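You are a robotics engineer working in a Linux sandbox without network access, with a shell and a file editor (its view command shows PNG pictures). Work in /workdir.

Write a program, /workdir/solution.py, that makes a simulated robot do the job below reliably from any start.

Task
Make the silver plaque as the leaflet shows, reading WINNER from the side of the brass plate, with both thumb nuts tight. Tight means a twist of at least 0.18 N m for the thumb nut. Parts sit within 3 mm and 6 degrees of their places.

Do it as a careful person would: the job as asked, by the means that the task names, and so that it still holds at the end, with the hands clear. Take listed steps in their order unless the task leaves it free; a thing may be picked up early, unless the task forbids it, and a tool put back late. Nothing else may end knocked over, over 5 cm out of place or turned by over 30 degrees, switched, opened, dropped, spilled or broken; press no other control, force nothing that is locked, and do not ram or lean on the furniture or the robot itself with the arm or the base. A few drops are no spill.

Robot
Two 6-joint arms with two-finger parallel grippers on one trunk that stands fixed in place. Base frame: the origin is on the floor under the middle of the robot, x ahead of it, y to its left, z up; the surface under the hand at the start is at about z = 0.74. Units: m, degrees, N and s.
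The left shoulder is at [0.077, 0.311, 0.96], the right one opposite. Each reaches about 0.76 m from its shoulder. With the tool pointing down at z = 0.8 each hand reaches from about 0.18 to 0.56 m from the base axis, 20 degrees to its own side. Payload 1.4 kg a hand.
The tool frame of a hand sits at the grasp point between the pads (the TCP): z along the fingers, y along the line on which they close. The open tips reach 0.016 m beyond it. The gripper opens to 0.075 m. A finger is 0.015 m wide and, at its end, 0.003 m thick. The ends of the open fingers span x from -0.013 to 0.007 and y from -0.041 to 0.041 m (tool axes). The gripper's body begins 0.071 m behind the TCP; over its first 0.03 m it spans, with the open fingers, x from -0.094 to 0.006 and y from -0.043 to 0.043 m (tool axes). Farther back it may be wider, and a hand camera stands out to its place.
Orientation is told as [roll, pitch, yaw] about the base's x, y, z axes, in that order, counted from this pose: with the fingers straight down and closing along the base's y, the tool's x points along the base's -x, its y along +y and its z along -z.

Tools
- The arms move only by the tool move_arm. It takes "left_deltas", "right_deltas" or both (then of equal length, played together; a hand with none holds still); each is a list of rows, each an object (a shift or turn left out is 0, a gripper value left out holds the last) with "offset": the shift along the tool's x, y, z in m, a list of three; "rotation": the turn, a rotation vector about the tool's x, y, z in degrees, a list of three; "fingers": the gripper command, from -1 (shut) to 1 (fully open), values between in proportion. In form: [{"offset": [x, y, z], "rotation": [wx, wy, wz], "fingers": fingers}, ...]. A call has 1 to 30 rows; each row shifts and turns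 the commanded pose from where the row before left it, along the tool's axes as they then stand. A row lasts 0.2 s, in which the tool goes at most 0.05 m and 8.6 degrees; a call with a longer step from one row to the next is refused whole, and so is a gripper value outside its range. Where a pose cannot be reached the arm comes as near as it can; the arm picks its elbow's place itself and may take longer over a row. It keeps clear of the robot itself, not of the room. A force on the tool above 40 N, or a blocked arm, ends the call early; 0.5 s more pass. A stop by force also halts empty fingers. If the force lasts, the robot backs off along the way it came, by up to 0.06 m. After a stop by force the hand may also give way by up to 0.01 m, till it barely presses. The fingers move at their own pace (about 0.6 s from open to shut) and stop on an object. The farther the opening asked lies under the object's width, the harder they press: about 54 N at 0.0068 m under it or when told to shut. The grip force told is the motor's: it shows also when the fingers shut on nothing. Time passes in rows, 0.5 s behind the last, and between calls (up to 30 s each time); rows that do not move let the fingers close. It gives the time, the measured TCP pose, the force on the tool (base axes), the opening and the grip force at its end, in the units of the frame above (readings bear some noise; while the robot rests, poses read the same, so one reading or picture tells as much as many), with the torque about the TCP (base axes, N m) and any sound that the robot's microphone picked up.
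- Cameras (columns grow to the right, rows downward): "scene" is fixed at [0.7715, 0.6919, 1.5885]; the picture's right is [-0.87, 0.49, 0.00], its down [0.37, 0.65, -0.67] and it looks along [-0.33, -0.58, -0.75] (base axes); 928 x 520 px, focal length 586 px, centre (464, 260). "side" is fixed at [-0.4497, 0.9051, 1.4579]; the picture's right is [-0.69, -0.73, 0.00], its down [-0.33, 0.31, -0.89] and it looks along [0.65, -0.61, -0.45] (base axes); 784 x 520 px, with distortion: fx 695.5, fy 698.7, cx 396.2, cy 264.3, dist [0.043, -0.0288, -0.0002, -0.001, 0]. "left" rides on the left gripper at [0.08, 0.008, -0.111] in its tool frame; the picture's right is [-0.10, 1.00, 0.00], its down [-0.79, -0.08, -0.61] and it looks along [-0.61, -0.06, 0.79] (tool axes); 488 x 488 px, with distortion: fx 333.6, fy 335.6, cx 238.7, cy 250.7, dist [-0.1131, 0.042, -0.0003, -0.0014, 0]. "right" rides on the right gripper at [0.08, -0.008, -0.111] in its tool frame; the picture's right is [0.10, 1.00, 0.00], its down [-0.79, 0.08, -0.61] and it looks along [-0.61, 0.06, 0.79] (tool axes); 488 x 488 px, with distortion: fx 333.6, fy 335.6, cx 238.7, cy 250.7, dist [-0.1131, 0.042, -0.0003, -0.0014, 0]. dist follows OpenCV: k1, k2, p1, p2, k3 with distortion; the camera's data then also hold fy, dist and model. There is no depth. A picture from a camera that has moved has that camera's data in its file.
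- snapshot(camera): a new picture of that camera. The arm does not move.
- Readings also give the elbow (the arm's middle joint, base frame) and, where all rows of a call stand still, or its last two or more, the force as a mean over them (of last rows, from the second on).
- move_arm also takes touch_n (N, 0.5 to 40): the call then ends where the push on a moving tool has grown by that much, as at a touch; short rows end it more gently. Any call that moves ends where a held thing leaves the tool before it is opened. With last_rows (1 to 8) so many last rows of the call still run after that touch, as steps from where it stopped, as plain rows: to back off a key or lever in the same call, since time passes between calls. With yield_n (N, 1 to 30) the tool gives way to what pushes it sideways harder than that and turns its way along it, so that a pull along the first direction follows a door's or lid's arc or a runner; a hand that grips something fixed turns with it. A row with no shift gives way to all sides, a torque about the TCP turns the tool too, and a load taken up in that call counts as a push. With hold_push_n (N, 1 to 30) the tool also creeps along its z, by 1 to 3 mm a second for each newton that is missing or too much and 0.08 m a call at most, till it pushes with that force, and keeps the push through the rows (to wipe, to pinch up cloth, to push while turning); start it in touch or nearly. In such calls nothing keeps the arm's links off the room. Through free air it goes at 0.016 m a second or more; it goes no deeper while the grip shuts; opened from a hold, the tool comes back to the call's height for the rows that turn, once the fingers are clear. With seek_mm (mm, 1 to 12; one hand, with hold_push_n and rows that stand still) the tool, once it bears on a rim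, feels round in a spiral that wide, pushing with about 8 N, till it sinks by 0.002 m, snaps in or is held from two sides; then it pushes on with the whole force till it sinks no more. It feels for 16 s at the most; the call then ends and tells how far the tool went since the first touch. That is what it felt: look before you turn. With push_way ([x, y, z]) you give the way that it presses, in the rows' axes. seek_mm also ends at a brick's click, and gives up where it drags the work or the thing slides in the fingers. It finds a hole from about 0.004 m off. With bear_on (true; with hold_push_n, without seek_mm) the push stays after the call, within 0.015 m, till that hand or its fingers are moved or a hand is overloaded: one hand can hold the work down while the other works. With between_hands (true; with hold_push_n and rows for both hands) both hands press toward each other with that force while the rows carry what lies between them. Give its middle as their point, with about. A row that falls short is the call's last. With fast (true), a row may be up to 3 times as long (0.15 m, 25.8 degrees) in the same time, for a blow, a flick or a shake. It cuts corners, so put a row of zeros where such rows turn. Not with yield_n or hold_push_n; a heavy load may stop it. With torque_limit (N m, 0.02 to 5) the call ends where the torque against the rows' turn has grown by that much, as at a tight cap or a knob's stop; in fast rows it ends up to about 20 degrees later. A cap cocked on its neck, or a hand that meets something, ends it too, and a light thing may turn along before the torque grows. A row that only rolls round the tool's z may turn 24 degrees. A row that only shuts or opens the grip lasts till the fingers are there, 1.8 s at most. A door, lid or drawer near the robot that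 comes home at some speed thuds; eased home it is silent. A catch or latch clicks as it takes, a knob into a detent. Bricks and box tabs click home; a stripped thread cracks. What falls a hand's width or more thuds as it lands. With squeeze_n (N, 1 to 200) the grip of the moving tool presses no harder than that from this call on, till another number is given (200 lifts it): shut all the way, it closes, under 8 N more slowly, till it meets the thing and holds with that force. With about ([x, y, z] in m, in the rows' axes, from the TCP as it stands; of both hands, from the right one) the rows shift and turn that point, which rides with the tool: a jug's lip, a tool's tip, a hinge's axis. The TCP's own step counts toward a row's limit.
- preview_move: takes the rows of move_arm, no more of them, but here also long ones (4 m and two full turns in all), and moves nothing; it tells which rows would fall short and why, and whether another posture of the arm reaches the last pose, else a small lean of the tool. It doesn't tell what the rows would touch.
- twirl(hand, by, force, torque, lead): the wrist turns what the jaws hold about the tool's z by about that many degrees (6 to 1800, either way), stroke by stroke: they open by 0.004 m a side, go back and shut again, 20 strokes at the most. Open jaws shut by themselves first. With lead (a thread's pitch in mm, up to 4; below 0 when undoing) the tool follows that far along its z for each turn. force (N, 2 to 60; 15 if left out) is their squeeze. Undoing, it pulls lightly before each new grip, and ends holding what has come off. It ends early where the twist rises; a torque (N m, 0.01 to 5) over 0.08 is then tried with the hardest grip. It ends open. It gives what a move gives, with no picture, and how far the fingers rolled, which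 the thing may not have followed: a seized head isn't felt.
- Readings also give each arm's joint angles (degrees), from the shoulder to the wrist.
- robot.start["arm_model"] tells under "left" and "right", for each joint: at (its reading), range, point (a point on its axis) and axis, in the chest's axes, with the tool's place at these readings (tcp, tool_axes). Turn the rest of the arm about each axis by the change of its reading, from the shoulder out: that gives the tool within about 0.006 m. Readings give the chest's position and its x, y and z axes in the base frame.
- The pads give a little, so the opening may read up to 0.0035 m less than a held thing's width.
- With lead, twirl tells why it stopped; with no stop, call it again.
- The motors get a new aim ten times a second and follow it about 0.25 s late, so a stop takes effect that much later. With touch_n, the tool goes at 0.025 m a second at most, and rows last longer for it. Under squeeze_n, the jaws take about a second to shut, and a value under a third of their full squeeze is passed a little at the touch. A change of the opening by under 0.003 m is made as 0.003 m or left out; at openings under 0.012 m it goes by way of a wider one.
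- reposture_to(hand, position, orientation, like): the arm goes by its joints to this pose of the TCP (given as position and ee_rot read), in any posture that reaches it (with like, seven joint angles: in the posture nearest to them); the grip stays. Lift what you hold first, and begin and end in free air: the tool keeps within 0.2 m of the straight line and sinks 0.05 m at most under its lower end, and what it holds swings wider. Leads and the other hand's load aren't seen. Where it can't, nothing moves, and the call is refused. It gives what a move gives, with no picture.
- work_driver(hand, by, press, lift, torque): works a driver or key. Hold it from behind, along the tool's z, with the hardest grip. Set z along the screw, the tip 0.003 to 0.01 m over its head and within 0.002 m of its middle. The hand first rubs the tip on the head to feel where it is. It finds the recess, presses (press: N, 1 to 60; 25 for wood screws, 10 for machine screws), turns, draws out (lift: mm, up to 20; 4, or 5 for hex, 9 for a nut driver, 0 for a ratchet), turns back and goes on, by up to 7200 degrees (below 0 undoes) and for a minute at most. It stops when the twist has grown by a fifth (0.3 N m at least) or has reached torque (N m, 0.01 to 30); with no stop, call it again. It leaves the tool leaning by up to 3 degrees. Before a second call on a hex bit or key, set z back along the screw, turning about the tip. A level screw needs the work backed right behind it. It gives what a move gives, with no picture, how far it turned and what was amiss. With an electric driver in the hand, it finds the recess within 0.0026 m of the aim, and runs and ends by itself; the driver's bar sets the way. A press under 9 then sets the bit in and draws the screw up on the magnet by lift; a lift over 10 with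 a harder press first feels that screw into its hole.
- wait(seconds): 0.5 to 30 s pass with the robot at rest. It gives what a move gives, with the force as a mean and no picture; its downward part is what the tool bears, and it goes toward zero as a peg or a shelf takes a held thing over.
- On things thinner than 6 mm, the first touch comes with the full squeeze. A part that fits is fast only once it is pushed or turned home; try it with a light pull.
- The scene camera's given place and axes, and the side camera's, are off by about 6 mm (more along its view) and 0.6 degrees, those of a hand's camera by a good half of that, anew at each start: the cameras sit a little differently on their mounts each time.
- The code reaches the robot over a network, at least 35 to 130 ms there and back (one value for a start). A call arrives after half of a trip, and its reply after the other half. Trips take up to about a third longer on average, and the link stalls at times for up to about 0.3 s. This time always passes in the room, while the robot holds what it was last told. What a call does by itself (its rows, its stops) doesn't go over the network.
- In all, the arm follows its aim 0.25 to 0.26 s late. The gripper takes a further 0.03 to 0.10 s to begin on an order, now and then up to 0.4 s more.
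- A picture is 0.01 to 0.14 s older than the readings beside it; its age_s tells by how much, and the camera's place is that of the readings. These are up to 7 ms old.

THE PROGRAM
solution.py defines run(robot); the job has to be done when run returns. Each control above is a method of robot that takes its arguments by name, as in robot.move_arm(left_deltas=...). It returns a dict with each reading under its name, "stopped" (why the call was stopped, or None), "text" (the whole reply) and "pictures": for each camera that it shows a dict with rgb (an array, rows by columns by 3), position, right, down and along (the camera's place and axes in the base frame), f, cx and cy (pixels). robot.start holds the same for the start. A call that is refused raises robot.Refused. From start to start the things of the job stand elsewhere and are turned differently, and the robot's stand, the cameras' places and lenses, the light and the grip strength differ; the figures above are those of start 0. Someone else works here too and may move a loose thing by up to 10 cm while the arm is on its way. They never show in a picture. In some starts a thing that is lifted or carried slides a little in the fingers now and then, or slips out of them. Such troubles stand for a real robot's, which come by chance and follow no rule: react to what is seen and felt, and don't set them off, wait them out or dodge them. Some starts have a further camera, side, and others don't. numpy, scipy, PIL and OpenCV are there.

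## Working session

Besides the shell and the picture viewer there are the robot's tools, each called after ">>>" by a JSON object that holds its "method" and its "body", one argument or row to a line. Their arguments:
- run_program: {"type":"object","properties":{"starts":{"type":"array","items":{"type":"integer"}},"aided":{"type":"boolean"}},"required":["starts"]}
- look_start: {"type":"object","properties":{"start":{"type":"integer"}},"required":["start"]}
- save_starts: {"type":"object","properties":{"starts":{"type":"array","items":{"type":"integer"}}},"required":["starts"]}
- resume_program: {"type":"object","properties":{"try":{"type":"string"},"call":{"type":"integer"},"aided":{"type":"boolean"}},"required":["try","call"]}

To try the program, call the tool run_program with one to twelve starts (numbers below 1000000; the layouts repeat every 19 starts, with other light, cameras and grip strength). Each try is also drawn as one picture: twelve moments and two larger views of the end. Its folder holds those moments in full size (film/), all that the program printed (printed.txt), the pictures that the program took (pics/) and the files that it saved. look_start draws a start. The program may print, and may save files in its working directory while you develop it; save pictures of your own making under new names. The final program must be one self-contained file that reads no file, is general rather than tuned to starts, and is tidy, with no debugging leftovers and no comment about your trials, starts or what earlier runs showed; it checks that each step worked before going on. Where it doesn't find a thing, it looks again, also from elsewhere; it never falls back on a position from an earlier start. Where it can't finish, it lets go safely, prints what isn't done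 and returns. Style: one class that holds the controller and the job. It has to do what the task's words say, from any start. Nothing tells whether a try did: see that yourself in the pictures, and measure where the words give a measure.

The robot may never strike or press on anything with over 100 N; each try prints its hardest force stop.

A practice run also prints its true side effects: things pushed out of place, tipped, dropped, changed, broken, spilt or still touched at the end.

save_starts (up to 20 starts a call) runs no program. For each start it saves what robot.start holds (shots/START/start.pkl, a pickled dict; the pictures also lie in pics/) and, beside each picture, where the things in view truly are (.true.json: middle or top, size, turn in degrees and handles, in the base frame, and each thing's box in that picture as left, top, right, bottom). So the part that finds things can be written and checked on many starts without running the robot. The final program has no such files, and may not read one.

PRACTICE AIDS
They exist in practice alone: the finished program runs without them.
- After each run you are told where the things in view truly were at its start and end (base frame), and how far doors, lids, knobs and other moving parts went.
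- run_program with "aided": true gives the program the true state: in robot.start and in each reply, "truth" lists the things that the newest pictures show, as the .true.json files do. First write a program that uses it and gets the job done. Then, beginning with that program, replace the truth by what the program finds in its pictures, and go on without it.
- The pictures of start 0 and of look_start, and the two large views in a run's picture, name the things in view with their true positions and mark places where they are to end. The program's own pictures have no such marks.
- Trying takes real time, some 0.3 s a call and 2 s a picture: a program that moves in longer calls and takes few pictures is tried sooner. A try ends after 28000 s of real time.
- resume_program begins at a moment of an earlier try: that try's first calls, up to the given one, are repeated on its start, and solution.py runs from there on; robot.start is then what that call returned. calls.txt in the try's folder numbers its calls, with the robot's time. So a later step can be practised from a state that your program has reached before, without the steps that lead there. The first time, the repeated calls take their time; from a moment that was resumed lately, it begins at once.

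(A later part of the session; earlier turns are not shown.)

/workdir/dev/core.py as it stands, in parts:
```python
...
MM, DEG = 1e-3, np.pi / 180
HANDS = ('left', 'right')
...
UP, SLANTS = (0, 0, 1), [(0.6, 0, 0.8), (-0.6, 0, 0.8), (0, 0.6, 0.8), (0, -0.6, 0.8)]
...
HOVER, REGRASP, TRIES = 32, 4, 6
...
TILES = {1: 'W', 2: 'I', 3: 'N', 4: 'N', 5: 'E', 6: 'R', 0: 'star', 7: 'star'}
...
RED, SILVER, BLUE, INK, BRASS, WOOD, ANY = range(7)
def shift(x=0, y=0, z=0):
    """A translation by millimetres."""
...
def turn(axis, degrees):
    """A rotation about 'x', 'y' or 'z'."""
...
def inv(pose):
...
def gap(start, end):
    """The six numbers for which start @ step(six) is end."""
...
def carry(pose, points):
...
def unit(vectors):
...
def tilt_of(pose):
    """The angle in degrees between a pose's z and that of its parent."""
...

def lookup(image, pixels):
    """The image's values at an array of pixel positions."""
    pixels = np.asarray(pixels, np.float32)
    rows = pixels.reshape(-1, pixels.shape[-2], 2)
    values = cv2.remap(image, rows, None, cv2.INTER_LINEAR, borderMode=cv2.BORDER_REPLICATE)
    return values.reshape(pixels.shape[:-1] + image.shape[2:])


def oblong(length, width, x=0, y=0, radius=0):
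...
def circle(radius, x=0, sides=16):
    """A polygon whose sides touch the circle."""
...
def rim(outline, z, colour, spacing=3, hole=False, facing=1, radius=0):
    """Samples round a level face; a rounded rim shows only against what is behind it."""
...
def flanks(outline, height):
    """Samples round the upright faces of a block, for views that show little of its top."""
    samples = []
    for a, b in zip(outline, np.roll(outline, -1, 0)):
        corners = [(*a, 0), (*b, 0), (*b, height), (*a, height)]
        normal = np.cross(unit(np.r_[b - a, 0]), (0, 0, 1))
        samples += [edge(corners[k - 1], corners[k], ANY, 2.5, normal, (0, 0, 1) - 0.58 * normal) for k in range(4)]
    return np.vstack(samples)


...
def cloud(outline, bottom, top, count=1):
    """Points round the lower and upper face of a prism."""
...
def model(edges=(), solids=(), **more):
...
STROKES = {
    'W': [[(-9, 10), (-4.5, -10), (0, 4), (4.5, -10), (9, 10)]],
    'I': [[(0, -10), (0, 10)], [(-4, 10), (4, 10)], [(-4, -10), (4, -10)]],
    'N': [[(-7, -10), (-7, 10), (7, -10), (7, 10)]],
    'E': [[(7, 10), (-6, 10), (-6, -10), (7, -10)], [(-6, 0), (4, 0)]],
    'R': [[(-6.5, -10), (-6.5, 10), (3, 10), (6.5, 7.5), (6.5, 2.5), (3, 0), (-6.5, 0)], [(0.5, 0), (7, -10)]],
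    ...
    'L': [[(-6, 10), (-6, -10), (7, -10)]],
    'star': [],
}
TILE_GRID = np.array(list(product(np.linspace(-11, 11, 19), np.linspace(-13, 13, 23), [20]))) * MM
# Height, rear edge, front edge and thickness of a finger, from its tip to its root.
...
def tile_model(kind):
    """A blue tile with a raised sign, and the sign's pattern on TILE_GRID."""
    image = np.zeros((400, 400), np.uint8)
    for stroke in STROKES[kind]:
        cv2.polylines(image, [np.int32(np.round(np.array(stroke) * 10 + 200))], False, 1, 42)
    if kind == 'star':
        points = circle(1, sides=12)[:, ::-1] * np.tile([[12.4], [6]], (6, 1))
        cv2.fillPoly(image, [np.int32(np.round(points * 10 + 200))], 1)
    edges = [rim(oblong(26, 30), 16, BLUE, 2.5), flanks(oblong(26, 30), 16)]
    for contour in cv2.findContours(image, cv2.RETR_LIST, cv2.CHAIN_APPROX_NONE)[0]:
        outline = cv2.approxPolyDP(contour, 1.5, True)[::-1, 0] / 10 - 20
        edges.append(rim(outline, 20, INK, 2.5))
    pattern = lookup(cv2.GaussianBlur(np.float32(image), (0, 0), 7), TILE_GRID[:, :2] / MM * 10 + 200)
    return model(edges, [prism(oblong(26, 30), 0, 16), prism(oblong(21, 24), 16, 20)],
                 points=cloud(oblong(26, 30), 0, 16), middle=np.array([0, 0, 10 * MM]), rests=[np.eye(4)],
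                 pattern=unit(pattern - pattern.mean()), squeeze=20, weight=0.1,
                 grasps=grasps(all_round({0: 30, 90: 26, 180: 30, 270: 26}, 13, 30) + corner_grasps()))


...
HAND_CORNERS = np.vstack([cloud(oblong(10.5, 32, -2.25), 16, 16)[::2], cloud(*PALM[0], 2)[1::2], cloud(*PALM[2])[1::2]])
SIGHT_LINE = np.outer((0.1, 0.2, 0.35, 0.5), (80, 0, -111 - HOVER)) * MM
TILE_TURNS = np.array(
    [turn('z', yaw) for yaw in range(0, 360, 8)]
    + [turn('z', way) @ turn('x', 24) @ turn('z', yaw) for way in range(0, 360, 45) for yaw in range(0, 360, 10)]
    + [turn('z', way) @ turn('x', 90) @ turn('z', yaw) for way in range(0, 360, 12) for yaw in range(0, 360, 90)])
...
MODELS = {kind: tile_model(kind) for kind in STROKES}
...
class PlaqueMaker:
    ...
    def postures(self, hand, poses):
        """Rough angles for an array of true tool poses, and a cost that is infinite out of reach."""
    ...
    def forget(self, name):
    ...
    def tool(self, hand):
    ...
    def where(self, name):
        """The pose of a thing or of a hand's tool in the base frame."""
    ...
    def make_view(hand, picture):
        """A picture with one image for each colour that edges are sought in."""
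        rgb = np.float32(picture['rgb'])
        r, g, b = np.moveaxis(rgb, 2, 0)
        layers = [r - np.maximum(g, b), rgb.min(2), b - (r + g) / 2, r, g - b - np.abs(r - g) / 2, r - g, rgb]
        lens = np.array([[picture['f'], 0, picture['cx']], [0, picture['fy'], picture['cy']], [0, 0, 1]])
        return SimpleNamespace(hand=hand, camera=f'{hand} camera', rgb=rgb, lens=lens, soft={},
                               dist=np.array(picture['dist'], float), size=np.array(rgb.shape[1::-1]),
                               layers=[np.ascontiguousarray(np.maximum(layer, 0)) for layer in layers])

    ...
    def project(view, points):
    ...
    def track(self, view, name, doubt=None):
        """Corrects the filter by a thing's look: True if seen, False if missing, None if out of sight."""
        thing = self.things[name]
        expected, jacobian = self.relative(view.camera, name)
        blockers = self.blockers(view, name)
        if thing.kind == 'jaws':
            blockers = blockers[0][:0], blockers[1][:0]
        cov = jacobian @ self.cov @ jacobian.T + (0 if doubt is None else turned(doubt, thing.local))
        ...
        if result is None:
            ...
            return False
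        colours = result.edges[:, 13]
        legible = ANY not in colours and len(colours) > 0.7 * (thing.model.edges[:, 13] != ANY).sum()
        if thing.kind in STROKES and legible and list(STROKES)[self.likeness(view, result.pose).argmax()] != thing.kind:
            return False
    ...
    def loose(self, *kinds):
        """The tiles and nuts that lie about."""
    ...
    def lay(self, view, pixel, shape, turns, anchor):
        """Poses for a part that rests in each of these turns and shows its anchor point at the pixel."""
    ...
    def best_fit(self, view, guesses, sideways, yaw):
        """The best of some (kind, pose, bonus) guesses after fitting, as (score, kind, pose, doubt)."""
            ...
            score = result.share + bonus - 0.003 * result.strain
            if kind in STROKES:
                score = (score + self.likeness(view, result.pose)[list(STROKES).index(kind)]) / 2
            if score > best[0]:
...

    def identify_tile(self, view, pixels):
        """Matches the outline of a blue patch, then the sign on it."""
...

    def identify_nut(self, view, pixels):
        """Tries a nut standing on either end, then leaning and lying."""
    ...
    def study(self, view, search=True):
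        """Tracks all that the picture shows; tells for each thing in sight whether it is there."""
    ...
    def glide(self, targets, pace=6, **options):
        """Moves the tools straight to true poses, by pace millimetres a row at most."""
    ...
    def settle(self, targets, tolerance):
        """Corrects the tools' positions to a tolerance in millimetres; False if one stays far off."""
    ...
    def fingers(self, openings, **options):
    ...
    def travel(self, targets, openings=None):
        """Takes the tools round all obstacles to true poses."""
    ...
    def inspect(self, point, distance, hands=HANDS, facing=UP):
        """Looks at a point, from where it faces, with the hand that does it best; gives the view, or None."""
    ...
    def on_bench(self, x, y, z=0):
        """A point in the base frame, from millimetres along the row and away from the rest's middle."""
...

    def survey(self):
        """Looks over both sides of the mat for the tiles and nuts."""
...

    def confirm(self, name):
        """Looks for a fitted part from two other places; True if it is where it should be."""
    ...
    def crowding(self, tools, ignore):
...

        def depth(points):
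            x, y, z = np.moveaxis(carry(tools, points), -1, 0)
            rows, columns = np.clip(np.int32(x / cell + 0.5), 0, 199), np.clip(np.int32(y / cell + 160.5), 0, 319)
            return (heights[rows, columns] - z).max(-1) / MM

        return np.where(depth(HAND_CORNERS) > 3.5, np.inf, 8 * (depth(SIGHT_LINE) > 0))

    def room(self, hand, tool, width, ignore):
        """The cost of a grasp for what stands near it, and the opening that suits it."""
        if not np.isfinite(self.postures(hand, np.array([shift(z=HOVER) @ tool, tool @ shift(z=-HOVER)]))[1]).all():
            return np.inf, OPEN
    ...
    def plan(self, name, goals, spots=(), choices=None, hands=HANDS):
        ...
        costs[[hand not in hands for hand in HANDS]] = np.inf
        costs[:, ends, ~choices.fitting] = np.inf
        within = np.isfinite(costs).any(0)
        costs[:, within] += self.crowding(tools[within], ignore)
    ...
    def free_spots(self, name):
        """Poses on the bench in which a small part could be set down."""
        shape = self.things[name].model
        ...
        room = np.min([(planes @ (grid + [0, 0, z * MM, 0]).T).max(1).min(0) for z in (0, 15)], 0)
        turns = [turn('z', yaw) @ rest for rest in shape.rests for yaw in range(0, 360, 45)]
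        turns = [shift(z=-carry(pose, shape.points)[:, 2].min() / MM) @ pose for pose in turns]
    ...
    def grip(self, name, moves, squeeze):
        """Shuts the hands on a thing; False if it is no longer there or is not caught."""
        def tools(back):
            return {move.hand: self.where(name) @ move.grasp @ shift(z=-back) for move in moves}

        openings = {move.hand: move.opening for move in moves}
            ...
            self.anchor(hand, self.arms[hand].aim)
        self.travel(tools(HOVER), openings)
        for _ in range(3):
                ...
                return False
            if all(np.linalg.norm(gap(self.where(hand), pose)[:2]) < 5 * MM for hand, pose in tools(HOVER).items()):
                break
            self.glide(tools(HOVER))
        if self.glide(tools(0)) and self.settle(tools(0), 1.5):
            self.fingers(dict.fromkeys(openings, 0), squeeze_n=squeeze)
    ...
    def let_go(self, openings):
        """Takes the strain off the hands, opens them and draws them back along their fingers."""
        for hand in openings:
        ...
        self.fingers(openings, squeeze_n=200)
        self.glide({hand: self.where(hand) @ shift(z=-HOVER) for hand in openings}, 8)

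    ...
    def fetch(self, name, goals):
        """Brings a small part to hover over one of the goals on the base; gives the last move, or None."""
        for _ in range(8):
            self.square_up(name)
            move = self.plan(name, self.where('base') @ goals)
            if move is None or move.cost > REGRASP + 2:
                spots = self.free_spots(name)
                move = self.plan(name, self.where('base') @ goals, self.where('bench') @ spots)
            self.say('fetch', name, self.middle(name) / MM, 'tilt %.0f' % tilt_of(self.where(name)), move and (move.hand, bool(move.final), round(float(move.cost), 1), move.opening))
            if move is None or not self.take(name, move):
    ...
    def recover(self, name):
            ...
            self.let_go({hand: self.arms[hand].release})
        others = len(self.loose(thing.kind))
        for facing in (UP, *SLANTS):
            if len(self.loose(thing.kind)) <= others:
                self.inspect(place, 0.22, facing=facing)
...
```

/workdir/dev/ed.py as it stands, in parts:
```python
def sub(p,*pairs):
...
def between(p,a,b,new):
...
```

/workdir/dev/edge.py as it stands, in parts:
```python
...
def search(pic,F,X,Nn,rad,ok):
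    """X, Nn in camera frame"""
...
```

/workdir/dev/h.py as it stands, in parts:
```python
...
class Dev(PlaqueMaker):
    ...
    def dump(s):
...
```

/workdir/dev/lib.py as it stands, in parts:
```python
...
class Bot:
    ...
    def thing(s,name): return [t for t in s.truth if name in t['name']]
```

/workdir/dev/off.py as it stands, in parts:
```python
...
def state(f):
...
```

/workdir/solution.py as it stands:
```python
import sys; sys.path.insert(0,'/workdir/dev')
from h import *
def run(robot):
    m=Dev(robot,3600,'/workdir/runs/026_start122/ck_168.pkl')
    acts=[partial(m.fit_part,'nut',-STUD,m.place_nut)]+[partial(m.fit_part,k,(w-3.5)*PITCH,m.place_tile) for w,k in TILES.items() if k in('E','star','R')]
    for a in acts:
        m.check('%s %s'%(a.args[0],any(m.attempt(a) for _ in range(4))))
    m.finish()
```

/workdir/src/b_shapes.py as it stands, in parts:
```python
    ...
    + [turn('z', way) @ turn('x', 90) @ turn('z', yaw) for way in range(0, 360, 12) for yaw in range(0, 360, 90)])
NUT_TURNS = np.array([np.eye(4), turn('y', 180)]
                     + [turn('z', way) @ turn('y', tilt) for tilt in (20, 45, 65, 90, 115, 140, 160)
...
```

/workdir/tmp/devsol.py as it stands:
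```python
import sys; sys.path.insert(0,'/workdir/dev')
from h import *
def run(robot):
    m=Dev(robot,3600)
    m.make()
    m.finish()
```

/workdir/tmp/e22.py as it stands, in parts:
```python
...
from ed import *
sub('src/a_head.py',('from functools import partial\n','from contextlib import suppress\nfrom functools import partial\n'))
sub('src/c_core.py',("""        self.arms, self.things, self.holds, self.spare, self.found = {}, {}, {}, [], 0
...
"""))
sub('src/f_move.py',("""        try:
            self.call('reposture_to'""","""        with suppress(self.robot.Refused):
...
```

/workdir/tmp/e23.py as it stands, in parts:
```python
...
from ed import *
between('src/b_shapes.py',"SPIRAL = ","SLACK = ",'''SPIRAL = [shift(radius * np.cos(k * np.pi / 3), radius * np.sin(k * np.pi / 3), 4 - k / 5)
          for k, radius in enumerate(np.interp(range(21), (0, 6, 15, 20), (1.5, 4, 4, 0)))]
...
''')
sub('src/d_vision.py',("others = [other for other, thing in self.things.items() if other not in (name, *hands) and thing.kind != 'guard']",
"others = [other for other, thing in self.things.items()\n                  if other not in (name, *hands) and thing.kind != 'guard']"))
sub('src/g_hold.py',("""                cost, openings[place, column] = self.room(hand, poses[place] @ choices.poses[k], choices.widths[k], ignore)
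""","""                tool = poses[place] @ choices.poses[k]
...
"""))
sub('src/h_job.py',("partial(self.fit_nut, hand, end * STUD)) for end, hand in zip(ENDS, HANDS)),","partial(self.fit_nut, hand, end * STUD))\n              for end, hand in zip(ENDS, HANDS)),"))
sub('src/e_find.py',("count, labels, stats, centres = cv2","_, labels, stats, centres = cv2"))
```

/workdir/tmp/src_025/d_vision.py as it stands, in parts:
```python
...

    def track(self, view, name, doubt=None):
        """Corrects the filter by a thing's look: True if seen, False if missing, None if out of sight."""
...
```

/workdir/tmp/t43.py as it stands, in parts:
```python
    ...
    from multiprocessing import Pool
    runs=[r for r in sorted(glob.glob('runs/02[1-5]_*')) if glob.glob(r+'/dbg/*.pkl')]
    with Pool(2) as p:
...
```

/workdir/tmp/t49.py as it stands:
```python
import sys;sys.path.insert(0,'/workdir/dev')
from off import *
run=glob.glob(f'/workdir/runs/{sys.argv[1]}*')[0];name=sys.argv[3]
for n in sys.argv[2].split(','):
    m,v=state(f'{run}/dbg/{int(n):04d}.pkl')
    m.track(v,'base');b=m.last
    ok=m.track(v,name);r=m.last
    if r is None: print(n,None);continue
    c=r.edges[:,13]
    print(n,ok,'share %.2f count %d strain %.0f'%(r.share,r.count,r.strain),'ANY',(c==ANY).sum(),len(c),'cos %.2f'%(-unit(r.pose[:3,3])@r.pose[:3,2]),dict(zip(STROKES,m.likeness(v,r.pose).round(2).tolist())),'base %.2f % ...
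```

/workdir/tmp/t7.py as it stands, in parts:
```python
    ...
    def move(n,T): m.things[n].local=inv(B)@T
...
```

View /workdir/tmp/m.png

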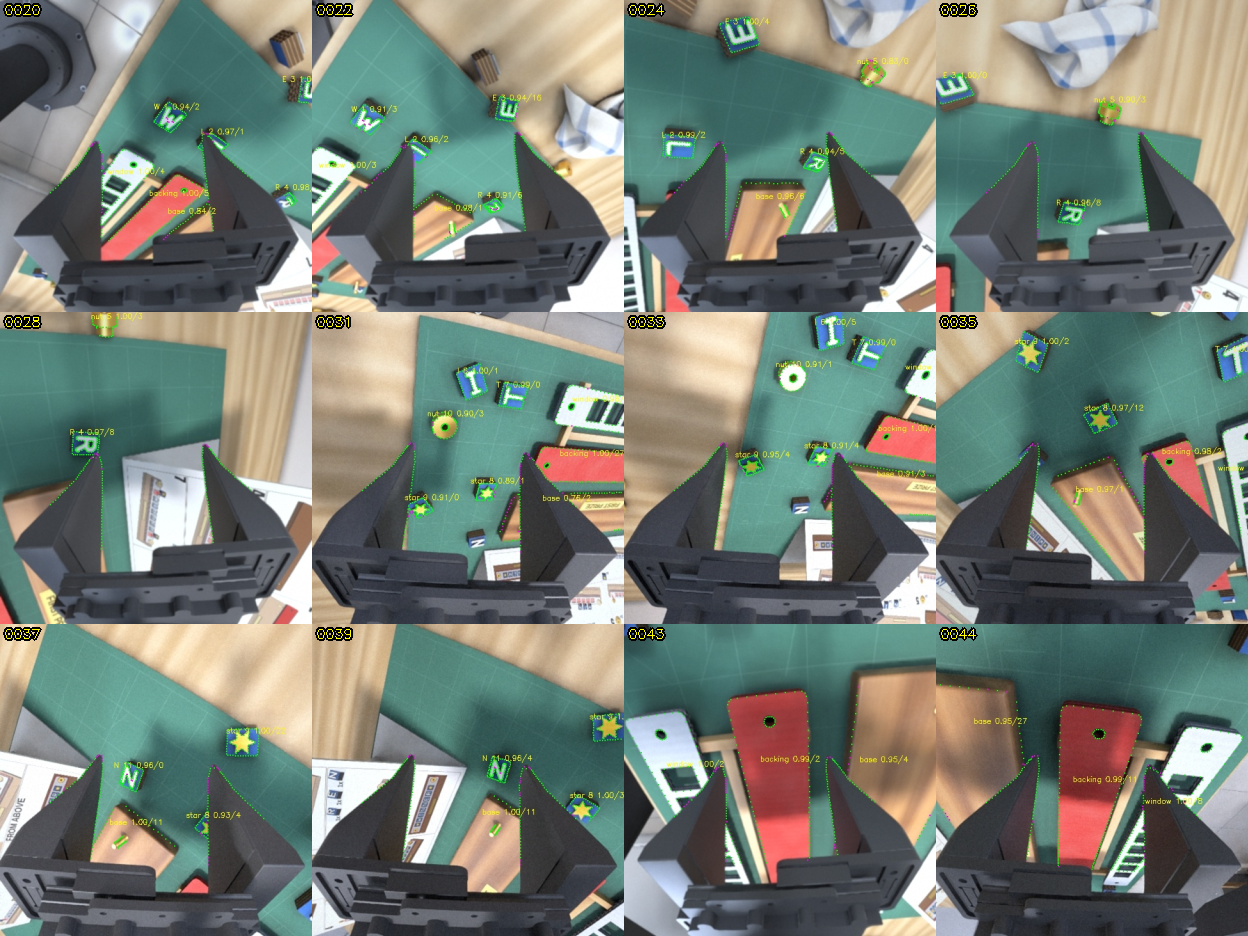

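```bash
cd /workdir; rm -rf tmp/src_027; cp -r src tmp/src_027; cp dev/core.py tmp/core_027.py; python - <<'E'
import sys;sys.path.insert(0,'dev')
from ed import *
sub('src/a_head.py',
("(0, 0, 1) - 0.58 * normal)","(0, 0, 1) - normal)"),
("def lookup(image, pixels):",'''def hover(tool):
    """The tool's pose as nearly straight above this one as its jaws allow."""
    return tool @ shift(*unit(tool[2, :3] * [1, 0, 1]) * HOVER)


def lookup(image, pixels):'''))
sub('src/b_shapes.py',
("    'star': [],\n","    'star': [],\n    'blank': [],\n"),
('''    """A blue tile with a raised sign, and the sign's pattern on TILE_GRID."""''',
 '''    """A blue tile with a raised sign, and the sign's pattern on TILE_GRID; 'blank' is one whose sign is unknown."""'''),
("edges = [rim(oblong(26, 30), 16, BLUE, 2.5), flanks(oblong(26, 30), 16)]",
 "edges = [rim(oblong(26, 30), 16, BLUE, 2.5), rim(oblong(26, 30), 0, BLUE, 2.5, facing=-1), flanks(oblong(26, 30), 16)]"),
("points=cloud(oblong(26, 30), 0, 16), middle=np.array([0, 0, 10 * MM]), rests=[np.eye(4)],",
 """points=np.vstack([cloud(oblong(26, 30), 0, 16), cloud(oblong(16, 22), 20, 20)[::2]]),
                 middle=np.array([0, 0, 10 * MM]),
                 rests=[np.eye(4), *(turn(axis, tilt) for axis in 'xy' for tilt in (-90, 90))],"""),
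("SIGHT_LINE = np.outer((0.1, 0.2, 0.35, 0.5), (80, 0, -111 - HOVER)) * MM","SIGHT_LINE = np.outer((0.1, 0.2, 0.35, 0.5), (80, 0, -111)) * MM"))
sub('src/d_vision.py',
("b - (r + g) / 2, r,","b - 0.62 * (r + g), r,"),
("""        colours = result.edges[:, 13]
        legible = ANY not in colours and len(colours) > 0.7 * (thing.model.edges[:, 13] != ANY).sum()
""","""        legible = (result.edges[:, 8] > 0).all() and len(result.edges) > 0.7 * (thing.model.edges[:, 8] > 0).sum()
"""))
between('src/e_find.py',"    def identify_tile(","    def identify_nut(",'''    def outline_poses(self, view, pixels, back):
        """The resting poses in which a tile's front or back best fills a patch, with a bonus for lying flat."""
        ways = circle(1) / np.linalg.norm(circle(1)[0])
        extent = (pixels @ ways.T).max(0) + 0.4
        centre = extent @ ways / 8
        face = cloud(oblong(26, 30), 0, 16)[1 - back::2]
        poses = self.lay(view, centre, MODELS['blank'], TILE_TURNS @ turn('x', 180 * back), face.mean(0))
        seen = inv(self.where(view.camera)) @ poses
        corners = self.project(view, carry(seen, face))
        misfit = np.abs((corners @ ways.T).max(1) - extent).mean(1) / (extent - ways @ centre).mean()
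        bonus = np.where(np.abs(poses[:, 2, 2]) > 0.99, 0, -0.06)
        facing = (seen[:, :3, 2] * unit(seen[:, :3, 3])).sum(1) * (2 * back - 1) > 0.25
        chosen = np.argsort(np.where(facing, misfit - bonus * (not back), np.inf))[:40]
        return poses[chosen], bonus[chosen]

    def identify_tile(self, view, pixels):
        """Matches the outline of a blue patch, then the sign on it; a patch without one is a tile's back."""
        if len(pixels) > 0.93 * cv2.contourArea(cv2.convexHull(pixels)):
            poses, _ = self.outline_poses(view, pixels, True)
            return self.best_fit(view, [('blank', pose, -0.1) for pose in poses[:24:2]], 2, 6)
        poses, bonus = self.outline_poses(view, pixels, False)
        poses = poses[:, None] @ [shift(x, y) for x, y in product((-1.3, 0, 1.3), repeat=2)]
        likeness = self.likeness(view, inv(self.where(view.camera)) @ poses) + bonus[:, None, None]
        guesses = []
        for k, nudge, sign in zip(*np.unravel_index(np.argsort(-likeness, None)[:80], likeness.shape)):
            kind, pose = list(STROKES)[sign], poses[k, nudge]
            if likeness[k, nudge, sign] > max(0.4, likeness.max() - 0.2) and not any(
                    kind == other and bonus[k] == extra and abs(pose[:3, 0] @ known[:3, 0]) > 0.9
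                    for other, known, extra in guesses):
                guesses.append((kind, pose, bonus[k]))
        return self.best_fit(view, guesses[:6], 2, 6)

''')
sub('src/e_find.py',("            if kind in STROKES:\n                score = (score","            if kind not in ('nut', 'blank'):\n                score = (score"))
between('src/f_move.py',"    def survey(","    def confirm(",'''    def search(self, place, enough):
        """Looks over the table at a slant, beginning near a place, until enough is found."""
        spots = [self.on_bench(x, y, 10) for x in (-420, -280, -100, 100, 280, 420) for y in (-40, 110, 270)]
        for spot in sorted(spots, key=lambda point: np.linalg.norm(point - place)):
            if not enough():
                self.say('search', spot / MM)
                self.inspect(spot, 0.2, facing=self.random.choice(SLANTS))

    def survey(self):
        """Looks over both sides of the mat for the tiles and nuts, and further if some are missing."""
        def enough():
            needed = ['nut', 'nut', *TILES.values()]
            return sum(max(needed.count(kind) - len(self.loose(kind)), 0) for kind in set(needed)) \\
                <= len(self.loose('blank'))

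        for hand in HANDS:
            for x, y in ((280, -40), (350, 40), (270, 110), (350, 190), (290, 260)):
                self.inspect(self.on_bench(-x * self.arms[hand].side, y, 10), 0.25, [hand])
        self.search(self.on_bench(420, 0), enough)
        self.say(self.loose())
        return bool(self.loose())

    def find(self, kind, place):
        """The loose part nearest to a place that is or may be of that kind; None if none is found."""
        def candidates():
            return self.loose(kind) or self.loose('blank') * (kind != 'nut')

        self.search(place, candidates)
        return min(candidates(), key=lambda name: np.linalg.norm(self.middle(name) - place), default=None)

''')
sub('src/g_hold.py',
("""        def depth(points):
            x, y, z = np.moveaxis(carry(tools, points), -1, 0)
""","""        def depth(points):
            x, y, z = np.moveaxis(points, -1, 0)
"""),
("return np.where(depth(HAND_CORNERS) > 3.5, np.inf, 8 * (depth(SIGHT_LINE) > 0))",
 """sight = carry(tools, SIGHT_LINE[0]) + np.outer(SIGHT_LINE[1], UP) * HOVER * MM
        return np.where(depth(carry(tools, HAND_CORNERS)) > 3.5, np.inf, 8 * (depth(sight) > 0))"""),
("if not np.isfinite(self.postures(hand, np.array([shift(z=HOVER) @ tool, tool @ shift(z=-HOVER)]))[1]).all():",
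 "if not np.isfinite(self.postures(hand, shift(z=HOVER) @ tool)[1]):"),
("        costs[:, ends, ~choices.fitting] = np.inf\n","        costs[:, ends] = np.where(choices.fitting, 2.5 * costs[:, ends], np.inf)\n"),
('''        """Poses on the bench in which a small part could be set down."""''','''        """Poses on the bench in which a small part could be set down; one that is upright stays so."""'''),
("turns = [turn('z', yaw) @ rest for rest in shape.rests for yaw in range(0, 360, 45)]",
 "rests = shape.rests[:1] if tilt_of(self.where(name)) < 45 else shape.rests\n        turns = [turn('z', yaw) @ rest for rest in rests for yaw in range(0, 360, 45)]"),
("""        def tools(back):
            return {move.hand: self.where(name) @ move.grasp @ shift(z=-back) for move in moves}
""","""        def tools():
            return {move.hand: self.where(name) @ move.grasp for move in moves}

        def above():
            return {hand: hover(tool) for hand, tool in tools().items()}
"""),
("self.travel(tools(HOVER), openings)","self.travel(above(), openings)"),
("""            if all(np.linalg.norm(gap(self.where(hand), pose)[:2]) < 5 * MM for hand, pose in tools(HOVER).items()):
                break
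            self.glide(tools(HOVER))
        if self.glide(tools(0)) and self.settle(tools(0), 1.5):""",
"""            if all(np.linalg.norm((pose - self.where(hand))[:2, 3]) < 5 * MM for hand, pose in above().items()):
                break
            self.glide(above())
        if self.glide(tools()) and self.settle(tools(), 1.5):"""),
("opens them and draws them back along their fingers.","opens them and lifts them clear."),
("self.glide({hand: self.where(hand) @ shift(z=-HOVER) for hand in openings}, 8)","self.glide({hand: hover(self.where(hand)) for hand in openings}, 8)"))
sub('src/b_shapes.py',("SIGHT_LINE = np.outer((0.1, 0.2, 0.35, 0.5), (80, 0, -111)) * MM\n",""))
sub('src/g_hold.py',("sight = carry(tools, SIGHT_LINE[0]) + np.outer(SIGHT_LINE[1], UP) * HOVER * MM",
"""shares = np.array([[0.1], [0.2], [0.35], [0.5]]) * MM
        sight = carry(tools, shares * (80, 0, -111)) + shares * (0, 0, HOVER)"""))
sub('src/h_job.py',
('''        """Brings a small part to hover over one of the goals on the base; gives the last move, or None."""
        for _ in range(8):
''','''        """Brings a small part to hover over one of the goals on the base; gives the last move, or None.

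        A tile whose sign is unknown is only turned face up, to be read.
        """
        for _ in range(8):
            if self.things[name].kind == 'blank' and tilt_of(self.where(name)) < 45:
                break
'''),
("move.cost > REGRASP + 2","move.cost > REGRASP + 3"),
("""        others = len(self.loose(thing.kind))
        for facing in (UP, *SLANTS):
            if len(self.loose(thing.kind)) <= others:""","""        others = len(self.loose())
        for facing in (UP, *SLANTS):
            if len(self.loose()) <= others:"""))
E
sh dev/build.sh
cat > tmp/t50.py <<'E'
import sys;sys.path.insert(0,'dev')
from off import *
def one(f):
    m,v=state(f)
    for x in m.loose():
        if m.things[x].kind=='R': m.forget(x)
    before=set(m.loose());t=time.time();m.study(v)
    return [(int(f[-8:-4]),x,(m.middle(x)/MM).round().tolist(),round(tilt_of(m.where(x))),m.where(x)[:3,2].round(2).tolist(),round(m.where(x)[2,0],1),round(m.last.share,2) if m.last else None) for x in m.loose() if x not in before]
if __name__=='__main__':
    from multiprocessing import Pool
    fs=[f for f in sorted(glob.glob('runs/027_start122/dbg/*.pkl')) if 342<int(f[-8:-4])<490]
    with Pool(2) as p:
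        for r in p.map(one,fs):
            for x in r: print(*x)
E
timeout 500 python tmp/t50.py
```

```text
344 blank 16 [588.0, 298.0, 763.0] 91 [0.97, -0.24, -0.02] 0.0 0.9
346 blank 16 [588.0, 299.0, 762.0] 90 [0.97, -0.24, -0.0] 0.0 0.86
350 blank 16 [588.0, 298.0, 761.0] 90 [0.97, -0.25, -0.01] 0.0 0.9
352 blank 16 [588.0, 296.0, 760.0] 92 [0.97, -0.24, -0.04] 0.1 0.84
384 blank 16 [592.0, 301.0, 759.0] 91 [0.97, -0.24, -0.01] -0.0 0.91
386 blank 16 [588.0, 296.0, 761.0] 91 [0.97, -0.25, -0.01] 0.0 0.84
428 blank 16 [587.0, 299.0, 763.0] 90 [0.97, -0.24, 0.0] 0.0 0.91
430 blank 16 [587.0, 301.0, 761.0] 91 [0.97, -0.24, -0.02] 0.0 0.84
474 blank 16 [590.0, 299.0, 761.0] 94 [0.97, -0.25, -0.06] 0.0 0.85
476 blank 16 [588.0, 300.0, 763.0] 91 [0.97, -0.23, -0.01] 0.0 0.88
```

```bash
cd /workdir; python - <<'E'
import sys;sys.path.insert(0,'dev')
from ed import *
sub('src/e_find.py',("        if len(pixels) > 0.93 * cv2.contourArea(cv2.convexHull(pixels)):","        hull = cv2.convexHull(pixels)\n        if len(pixels) > 0.92 * (cv2.contourArea(hull) + cv2.arcLength(hull, True) / 4):"))
E
sh dev/build.sh
cat > tmp/t51.py <<'E'
"""t51 core out : sights of tiles in all frames"""
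import sys,importlib.util,os
spec=importlib.util.spec_from_file_location('core',sys.argv[1]);mod=importlib.util.module_from_spec(spec);sys.modules['core']=mod;spec.loader.exec_module(mod)
sys.path.insert(0,'dev')
from off import *
out={}
for run in ('021_start21','023_start102','023_start105','023_start107','027_start122'):
    for f in sorted(glob.glob(f'runs/{run}/dbg/*.pkl')):
        n=int(f[-8:-4])
        if n<18 or (run[:3]=='027' and 344<n<490): continue
        m,v=state(f)
        try: s=m.study(v,False)
        except Exception as e: print(f,e);continue
        for k,x in s.items():
            t=m.things[k]
            if t.kind in STROKES and x is not None:
                L=t.local;out[run,n,k]=(x,'held' if t.parent in HANDS else t.parent,L)
pickle.dump(out,open(sys.argv[2],'wb'))
E
export OMP_NUM_THREADS=1 OPENBLAS_NUM_THREADS=1
(timeout 550 python tmp/t51.py tmp/core_027.py tmp/old.pkl &  timeout 550 python tmp/t51.py dev/core.py tmp/new.pkl; wait)
cat > tmp/t52.py <<'E'
import pickle,collections,numpy as np
a,b=[pickle.load(open(f'/workdir/tmp/{x}.pkl','rb')) for x in('old','new')]
c=collections.Counter((str((a.get(k) or b.get(k))[1]),str(a.get(k,[None])[0]),str(b.get(k,[None])[0])) for k in {*a,*b})
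for k in sorted(c): print(k,c[k])
print([k for k in a if a[k][0] and k in b and not b[k][0]])
for nm,d in(('old',a),('new',b)):
    t=np.array([np.degrees(np.arccos(min(1,v[2][2,2]))) for v in d.values() if v[0] and v[1]=='base']);print(nm,np.percentile(t,[50,90,99,100]).round(1))
E
python tmp/t52.py
```

```text
('None', 'False', 'False') 13
('None', 'False', 'True') 5
('None', 'None', 'False') 7
('None', 'None', 'True') 23
('None', 'True', 'False') 2
('None', 'True', 'None') 1
('None', 'True', 'True') 915
('base', 'False', 'False') 1
('base', 'False', 'True') 2
('base', 'None', 'False') 2
('base', 'None', 'True') 37
('base', 'True', 'False') 2
('base', 'True', 'True') 599
('held', 'False', 'False') 3
('held', 'False', 'True') 8
('held', 'True', 'False') 1
('held', 'True', 'True') 98
[('023_start102', 573, 'R 2'), ('023_start102', 713, 'I 7'), ('023_start105', 83, 'R 4'), ('023_start107', 175, 'N 5'), ('023_start107', 424, 'N 5')]
old [0.3 0.8 1.8 9.8]
new [0.3 0.7 1.1 1.9]
```

```bash
cd /workdir; sed -i "s/'base %.2f %.0f'%(b.share,b.strain))/m.things[name].parent)/; s/,dict(zip(STROKES,m.likeness(v,r.pose).round(2).tolist()))/,list(STROKES)[m.likeness(v,r.pose).argmax()]/" tmp/t49.py; python tmp/t49.py 023_start102 573 "R 2"; python tmp/t49.py 023_start102 713 "I 7"; python tmp/t49.py 023_start107 175,424 "N 5"; python tmp/t49.py 023_start105 83 "R 4"; sed -i 's/02\[1-5\]_/02[1-6]_/; s/18<n<33/18<n<40/' tmp/t43.py; timeout 500 python tmp/t43.py
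```

```text
573 False share 0.49 count 41 strain 1 ANY 4 83 cos 0.29 R base
713 False share 0.56 count 10 strain 2 ANY 0 18 cos 0.27 W base
175 False share 0.38 count 9 strain 2 ANY 0 24 cos 0.55 W None
424 False share 0.40 count 64 strain 1 ANY 18 98 cos 0.64 N left
83 True share 0.78 count 25 strain 7 ANY 0 32 cos 0.70 R None
021_start21 25 missed [] bad []
021_start26 24 missed [] bad []
023_start102 25 missed [] bad []
023_start103 21 missed ['T 12', 'W 3', 'nut 11'] bad []
023_start104 23 missed [] bad []
023_start105 24 missed ['nut 11'] bad []
023_start106 22 missed [] bad [(22, 'L 9', [641.0, 349.0, 760.0], 1)]
023_start107 27 missed [] bad []
024_start14 21 missed [] bad [(24, 'nut 9', [691.0, 424.0, 763.0], 0)]
024_start8 22 missed [] bad [(20, 'blank 5', [747.0, 272.0, 756.0], 174), (31, 'nut 16', [484.0, -337.0, 770.0], 26)]
025_start6 21 missed [] bad []
026_start112 30 missed ['N 5'] bad [(20, 'blank 2', [434.0, 500.0, 743.0], 86), (28, 'nut 7', [659.0, 491.0, 751.0], 40), (31, 'T 7', [368.0, -135.0, 759.0], 0), (33, 'T 12', [369.0, -135.0, 759.0], 0), (35, 'T 11', [369.0, -134.0, 759.0], 0)]
026_start122 33 missed [] bad []
```

```bash
cd /workdir; python - <<'E'
import sys;sys.path.insert(0,'dev')
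from ed import *
sub('src/d_vision.py',("""        legible = (result.edges[:, 8] > 0).all() and len(result.edges) > 0.7 * (thing.model.edges[:, 8] > 0).sum()
        if thing.kind in STROKES and legible and list(STROKES)[self.likeness(view, result.pose).argmax()] != thing.kind:
            return False
""","""        if thing.kind in STROKES and self.misread(view, thing, result):
            return False
"""),
("    def track(self, view, name, doubt=None):",'''    def misread(self, view, tile, result):
        """Whether a tile whose outline fits shows a sign that it should not."""
        if tile.kind == 'blank':
            return self.likeness(view, result.pose @ FLIPS).max() > 0.6
        legible = (result.edges[:, 8] > 0).all() and len(result.edges) > 0.7 * (tile.model.edges[:, 8] > 0).sum()
        return legible and list(STROKES)[self.likeness(view, result.pose).argmax()] != tile.kind

    def track(self, view, name, doubt=None):'''))
sub('src/b_shapes.py',("NUT_TURNS = np.array(","FLIPS = np.array([np.eye(4), turn('z', 180), shift(z=16) @ turn('x', 180), shift(z=16) @ turn('y', 180)])\nNUT_TURNS = np.array("))
E
sh dev/build.sh; export OMP_NUM_THREADS=1 OPENBLAS_NUM_THREADS=1; timeout 100 python tmp/t50.py | wc -l; time timeout 450 python tmp/t35.py "range(19)" "range(1,2)"
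```

```text
9
(8, 1) E[None]0s R[14, 9, 3]1s star[14, 2]1s
(10, 1) nut[18, 14, 6, 0]19s
(17, 1) nut[15, 5, 0]5s
real	0m48.733s
user	1m20.490s
sys	0m7.921s
```

```bash
cd /workdir; export OMP_NUM_THREADS=1 OPENBLAS_NUM_THREADS=1; time timeout 550 python tmp/t35.py "(8,1,3,14,18,4,17)" "(0,2,3,4,5,6,7)"
```

```text
(8, 0) E[17, 4]1s
(8, 2) E[16, 4]1s
(8, 3) E[17, 3]1s
(8, 4) E[20, 7]1s R[12, 8, 2]1s
(8, 5) E[18, 3]1s
(8, 6) E[20, 7]1s R[13, 9, 3]1s
(8, 7) E[16, 4]1s
(17, 0) nut[15, 5, 0]5s
(17, 2) nut[15, 5, 0]5s
(17, 3) nut[15, 5, 0]5s
(17, 4) nut[16, 5, 0]8s
(17, 5) nut[15, 5, 0]5s
(17, 6) nut[15, 6, 0]7s
(17, 7) nut[15, 6, 0]8s
real	2m21.080s
user	3m27.:00s
sys	0m26.928s
```

```bash
cd /workdir; sed 's/m.make()/m.make();measure(m)/; s/3600/5000/' tmp/devsol.py > solution.py; cat solution.py
```

```text
import sys; sys.path.insert(0,'/workdir/dev')
from h import *
def run(robot):
    m=Dev(robot,5000)
    m.make();measure(m)
    m.finish()
```

>>> {"method": "run_program", "body": {
  "starts": [131,124,141,118]
}}

```text
start 131: the program ran to its end; ended at 1608 s after 900 calls; force stops 0; side effects: none; picture: runs/028_start131/film.png
truly, at the start (base frame, m): backing strip middle [0.458, 0.115, 0.765], turned -90.0 degrees; window strip middle [0.37, 0.115, 0.765], turned -90.0 degrees; star tile middle [0.51, -0.135, 0.759], turned -90.0 degrees; letter w tile middle [0.37, 0.365, 0.759], turned 0.0 degrees; letter i tile middle [0.362, -0.186, 0.759], turned 120.0 degrees; letter n tile middle [0.428, 0.498, 0.753], turned -107.0 degrees; letter n tile middle [0.625, -0.123, 0.759], turned 12.0 degrees; letter e tile middle [0.482, 0.482, 0.757], turned 123.0 degrees; letter r tile middle [0.621, 0.356, 0.759], turned -102.0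 degrees; star tile middle [0.54, -0.229, 0.759], turned 124.0 degrees; thumb nut middle [0.661, 0.487, 0.752], turned 51.0 degrees; thumb nut middle [0.413, -0.21, 0.76], turned -55.0 degrees; letter l tile middle [0.44, 0.365, 0.759], turned -90.0 degrees; letter t tile middle [0.37, -0.135, 0.759], turned -180.0 degrees
truly, at the end (base frame, m): backing strip middle [0.585, 0.11, 0.777], turned -88.0 degrees; window strip middle [0.585, 0.11, 0.785], turned -88.0 degrees; star tile middle [0.58, 0.233, 0.791], turned -88.0 degrees; letter w tile middle [0.581, 0.198, 0.791], turned -88.0 degrees; letter i tile middle [0.583, 0.163, 0.791], turned 92.0 degrees; letter n tile middle [0.586, 0.093, 0.791], turned 92.0 degrees; letter n tile middle [0.584, 0.128, 0.791], turned 93.0 degrees; letter e tile middle [0.587, 0.058, 0.791], turned -88.0 degrees; letter r tile middle [0.589, 0.023, 0.791], turned -88.0 degrees; star tile middle [0.59, -0.012, 0.791], turned -88.0 degrees; thumb nut middle [0.579, 0.279, 0.8], turned 17.0 degrees; thumb nut middle [0.593, -0.057, 0.8], turned 90.0 degrees; letter t tile middle [0.37, -0.135, 0.759], turned -180.0 degrees; plaque base middle [0.572, 0.11, 0.775], turned -88.0 degrees; plaque project board middle [0.59, 0.115, 0.744], turned -90.0 degrees; strip rest middle [0.419, 0.115, 0.755], turned -90.0 degrees
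[142 t=203 r=222] TURN BACK base ['left']
[480 t=883 r=1221] RECOVER I 7 left 29.2
[550 t=1011 r=1385] RECOVER I 13 left 29.0
[636 t=1153 r=1564] RECOVER N 12 right 29.2
[717 t=1286 r=1701] RECOVER blank 3 None None
[738 t=1324 r=1738] RECOVER E 4 None None
The plaque is finished.
[900 t=1608 r=1999] relocate base 8 2
[900 t=1608 r=1999] END

start 124: the program ran to its end; ended at 1540 s after 954 calls; force stops 0; side effects: none; picture: runs/028_start124/film.png
truly, at the start (base frame, m): backing strip middle [0.458, 0.165, 0.765], turned -90.0 degrees; window strip middle [0.37, 0.165, 0.765], turned -90.0 degrees; star tile middle [0.524, -0.084, 0.759], turned 73.0 degrees; letter w tile middle [0.37, 0.415, 0.759], turned 0.0 degrees; letter i tile middle [0.599, -0.116, 0.759], turned 171.0 degrees; letter n tile middle [0.396, 0.485, 0.759], turned 77.0 degrees; letter n tile middle [0.416, -0.082, 0.759], turned -77.0 degrees; letter e tile middle [0.605, 0.505, 0.759], turned 8.0 degrees; letter r tile middle [0.493, 0.398, 0.759], turned -61.0 degrees; star tile middle [0.538, -0.143, 0.759], turned -28.0 degrees; thumb nut middle [0.611, 0.403, 0.76], turned 143.0 degrees; thumb nut middle [0.399, -0.237, 0.751], turned 67.0 degrees; letter t tile middle [0.37, -0.085, 0.759], turned -180.0 degrees; strip rest middle [0.415, 0.165, 0.755], turned -90.0 degrees; plaque base middle [0.572, 0.165, 0.775], turned -90.0 degrees; letter l tile middle [0.44, 0.415, 0.759], turned -90.0 degrees
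truly, at the end (base frame, m): backing strip middle [0.402, 0.167, 0.787], turned -90.0 degrees; window strip middle [0.402, 0.167, 0.795], turned -90.0 degrees; star tile middle [0.401, 0.29, 0.801], turned 90.0 degrees; letter w tile middle [0.401, 0.255, 0.801], turned -90.0 degrees; letter i tile middle [0.401, 0.22, 0.801], turned 90.0 degrees; letter n tile middle [0.402, 0.15, 0.801], turned -90.0 degrees; letter n tile middle [0.402, 0.185, 0.801], turned -90.0 degrees; letter e tile middle [0.402, 0.115, 0.801], turned -90.0 degrees; letter r tile middle [0.402, 0.08, 0.801], turned -90.0 degrees; star tile middle [0.402, 0.045, 0.801], turned 91.0 degrees; thumb nut middle [0.401, 0.335, 0.81], turned 80.0 degrees; thumb nut middle [0.403, -0.001, 0.812], turned -112.0 degrees; letter t tile middle [0.37, -0.085, 0.759], turned -180.0 degrees; plaque base middle [0.388, 0.167, 0.785], turned -90.0 degrees; strip rest middle [0.418, 0.165, 0.755], turned -92.0 degrees; letter l tile middle [0.44, 0.415, 0.759], turned -90.0 degrees
67 move_arm STOPPED stopped in row 4 (left hand): the held thing left the tool; the commanded pose is now the 
[69 t=111 r=105] TURN BACK base ['left']
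[167 t=231 r=261] RECOVER nut 5 None None
[519 t=855 r=1103] RECOVER N 9 left 29.1
[637 t=1064 r=1407] RECOVER E 6 left 29.1
[704 t=1178 r=1571] RECOVER E 15 left 29.1
Not done: tightening the right nut
[954 t=1540 r=2072] END

start 141: the program ran to its end; ended at 1642 s after 990 calls; force stops 0; side effects: none; picture: runs/028_start141/film.png
truly, at the start (base frame, m): backing strip middle [0.558, 0.015, 0.765], turned -90.0 degrees; window strip middle [0.47, 0.015, 0.765], turned -90.0 degrees; star tile middle [0.744, -0.245, 0.759], turned -58.0 degrees; letter w tile middle [0.47, 0.265, 0.759], turned 0.0 degrees; letter i tile middle [0.429, -0.287, 0.759], turned -65.0 degrees; letter n tile middle [0.505, 0.35, 0.759], turned -167.0 degrees; letter n tile middle [0.517, -0.215, 0.759], turned -176.0 degrees; letter e tile middle [0.759, 0.266, 0.759], turned 117.0 degrees; letter r tile middle [0.559, 0.322, 0.759], turned 58.0 degrees; star tile middle [0.544, -0.332, 0.759], turned 115.0 degrees; thumb nut middle [0.684, 0.39, 0.752], turned 173.0 degrees; thumb nut middle [0.491, -0.337, 0.76], turned 86.0 degrees; letter t tile middle [0.47, -0.235, 0.759], turned -180.0 degrees; strip rest middle [0.515, 0.015, 0.755], turned -90.0 degrees; letter l tile middle [0.54, 0.265, 0.759], turned -90.0 degrees; plaque base middle [0.672, 0.015, 0.775], turned -90.0 degrees
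truly, at the end (base frame, m): backing strip middle [0.502, 0.015, 0.787], turned -89.0 degrees; window strip middle [0.502, 0.015, 0.795], turned -89.0 degrees; star tile middle [0.499, 0.137, 0.801], turned 91.0 degrees; letter w tile middle [0.5, 0.103, 0.801], turned -89.0 degrees; letter i tile middle [0.501, 0.067, 0.801], turned 91.0 degrees; letter n tile middle [0.502, -0.002, 0.801], turned 91.0 degrees; letter n tile middle [0.501, 0.033, 0.801], turned -89.0 degrees; letter e tile middle [0.502, -0.038, 0.801], turned -89.0 degrees; letter r tile middle [0.503, -0.073, 0.801], turned -89.0 degrees; star tile middle [0.504, -0.108, 0.801], turned -89.0 degrees; thumb nut middle [0.499, 0.182, 0.81], turned -174.0 degrees; thumb nut middle [0.504, -0.154, 0.81], turned -53.0 degrees; letter t tile middle [0.47, -0.235, 0.759], turned -180.0 degrees; plaque base middle [0.488, 0.014, 0.785], turned -89.0 degrees; strip rest middle [0.515, 0.013, 0.755], turned -90.0 degrees; plaque project board middle [0.69, 0.015, 0.744], turned -90.0 degrees
[496 t=907 r=1244] RECOVER N 3 left 29.1
[563 t=1016 r=1392] RECOVER N 14 left 29.1
[632 t=1129 r=1552] RECOVER N 15 left 29.1
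[660 t=1174 r=1596] RECOVER blank 6 None None
[674 t=1193 r=1608] RECOVER E 17 None None
[699 t=1235 r=1640] RECOVER E 18 None None
The plaque is finished.
[990 t=1642 r=2163] END

start 118: the program ran to its end; ended at 1438 s after 848 calls; force stops 0; side effects: none; picture: runs/028_start118/film.png
truly, at the start (base frame, m): backing strip middle [0.458, 0.165, 0.765], turned -90.0 degrees; window strip middle [0.37, 0.165, 0.765], turned -90.0 degrees; star tile middle [0.455, -0.092, 0.759], turned 180.0 degrees; letter w tile middle [0.37, 0.415, 0.759], turned 0.0 degrees; letter i tile middle [0.335, -0.164, 0.759], turned 31.0 degrees; letter n tile middle [0.322, 0.381, 0.759], turned -5.0 degrees; letter n tile middle [0.599, -0.071, 0.759], turned -115.0 degrees; letter e tile middle [0.464, 0.478, 0.759], turned 50.0 degrees; letter r tile middle [0.586, 0.503, 0.759], turned -61.0 degrees; star tile middle [0.445, -0.143, 0.759], turned -8.0 degrees; thumb nut middle [0.397, 0.541, 0.752], turned 44.0 degrees; thumb nut middle [0.656, -0.147, 0.76], turned 140.0 degrees; letter t tile middle [0.37, -0.085, 0.759], turned -180.0 degrees; strip rest middle [0.415, 0.165, 0.755], turned -90.0 degrees; letter l tile middle [0.44, 0.415, 0.759], turned -90.0 degrees; plaque base middle [0.572, 0.165, 0.775], turned -90.0 degrees
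truly, at the end (base frame, m): backing strip middle [0.4, 0.165, 0.787], turned -89.0 degrees; window strip middle [0.4, 0.165, 0.795], turned -89.0 degrees; star tile middle [0.399, 0.287, 0.801], turned 91.0 degrees; letter w tile middle [0.399, 0.252, 0.801], turned -89.0 degrees; letter i tile middle [0.399, 0.218, 0.801], turned -89.0 degrees; letter n tile middle [0.4, 0.183, 0.801], turned -89.0 degrees; letter n tile middle [0.4, 0.147, 0.801], turned -89.0 degrees; letter e tile middle [0.4, 0.113, 0.801], turned -89.0 degrees; letter r tile middle [0.401, 0.078, 0.801], turned -89.0 degrees; star tile middle [0.401, 0.043, 0.801], turned 91.0 degrees; thumb nut middle [0.398, 0.333, 0.81], turned -164.0 degrees; thumb nut middle [0.402, -0.003, 0.81], turned -25.0 degrees; letter t tile middle [0.37, -0.085, 0.759], turned -180.0 degrees; plaque base middle [0.386, 0.164, 0.785], turned -89.0 degrees; strip rest middle [0.414, 0.164, 0.755], turned -91.0 degrees; letter l tile middle [0.44, 0.415, 0.759], turned -90.0 degrees
[494 t=907 r=1238] RECOVER N 12 right 29.0
[629 t=1133 r=1513] RECOVER star 10 left 29.0
The plaque is finished.
[848 t=1438 r=1917] END
```

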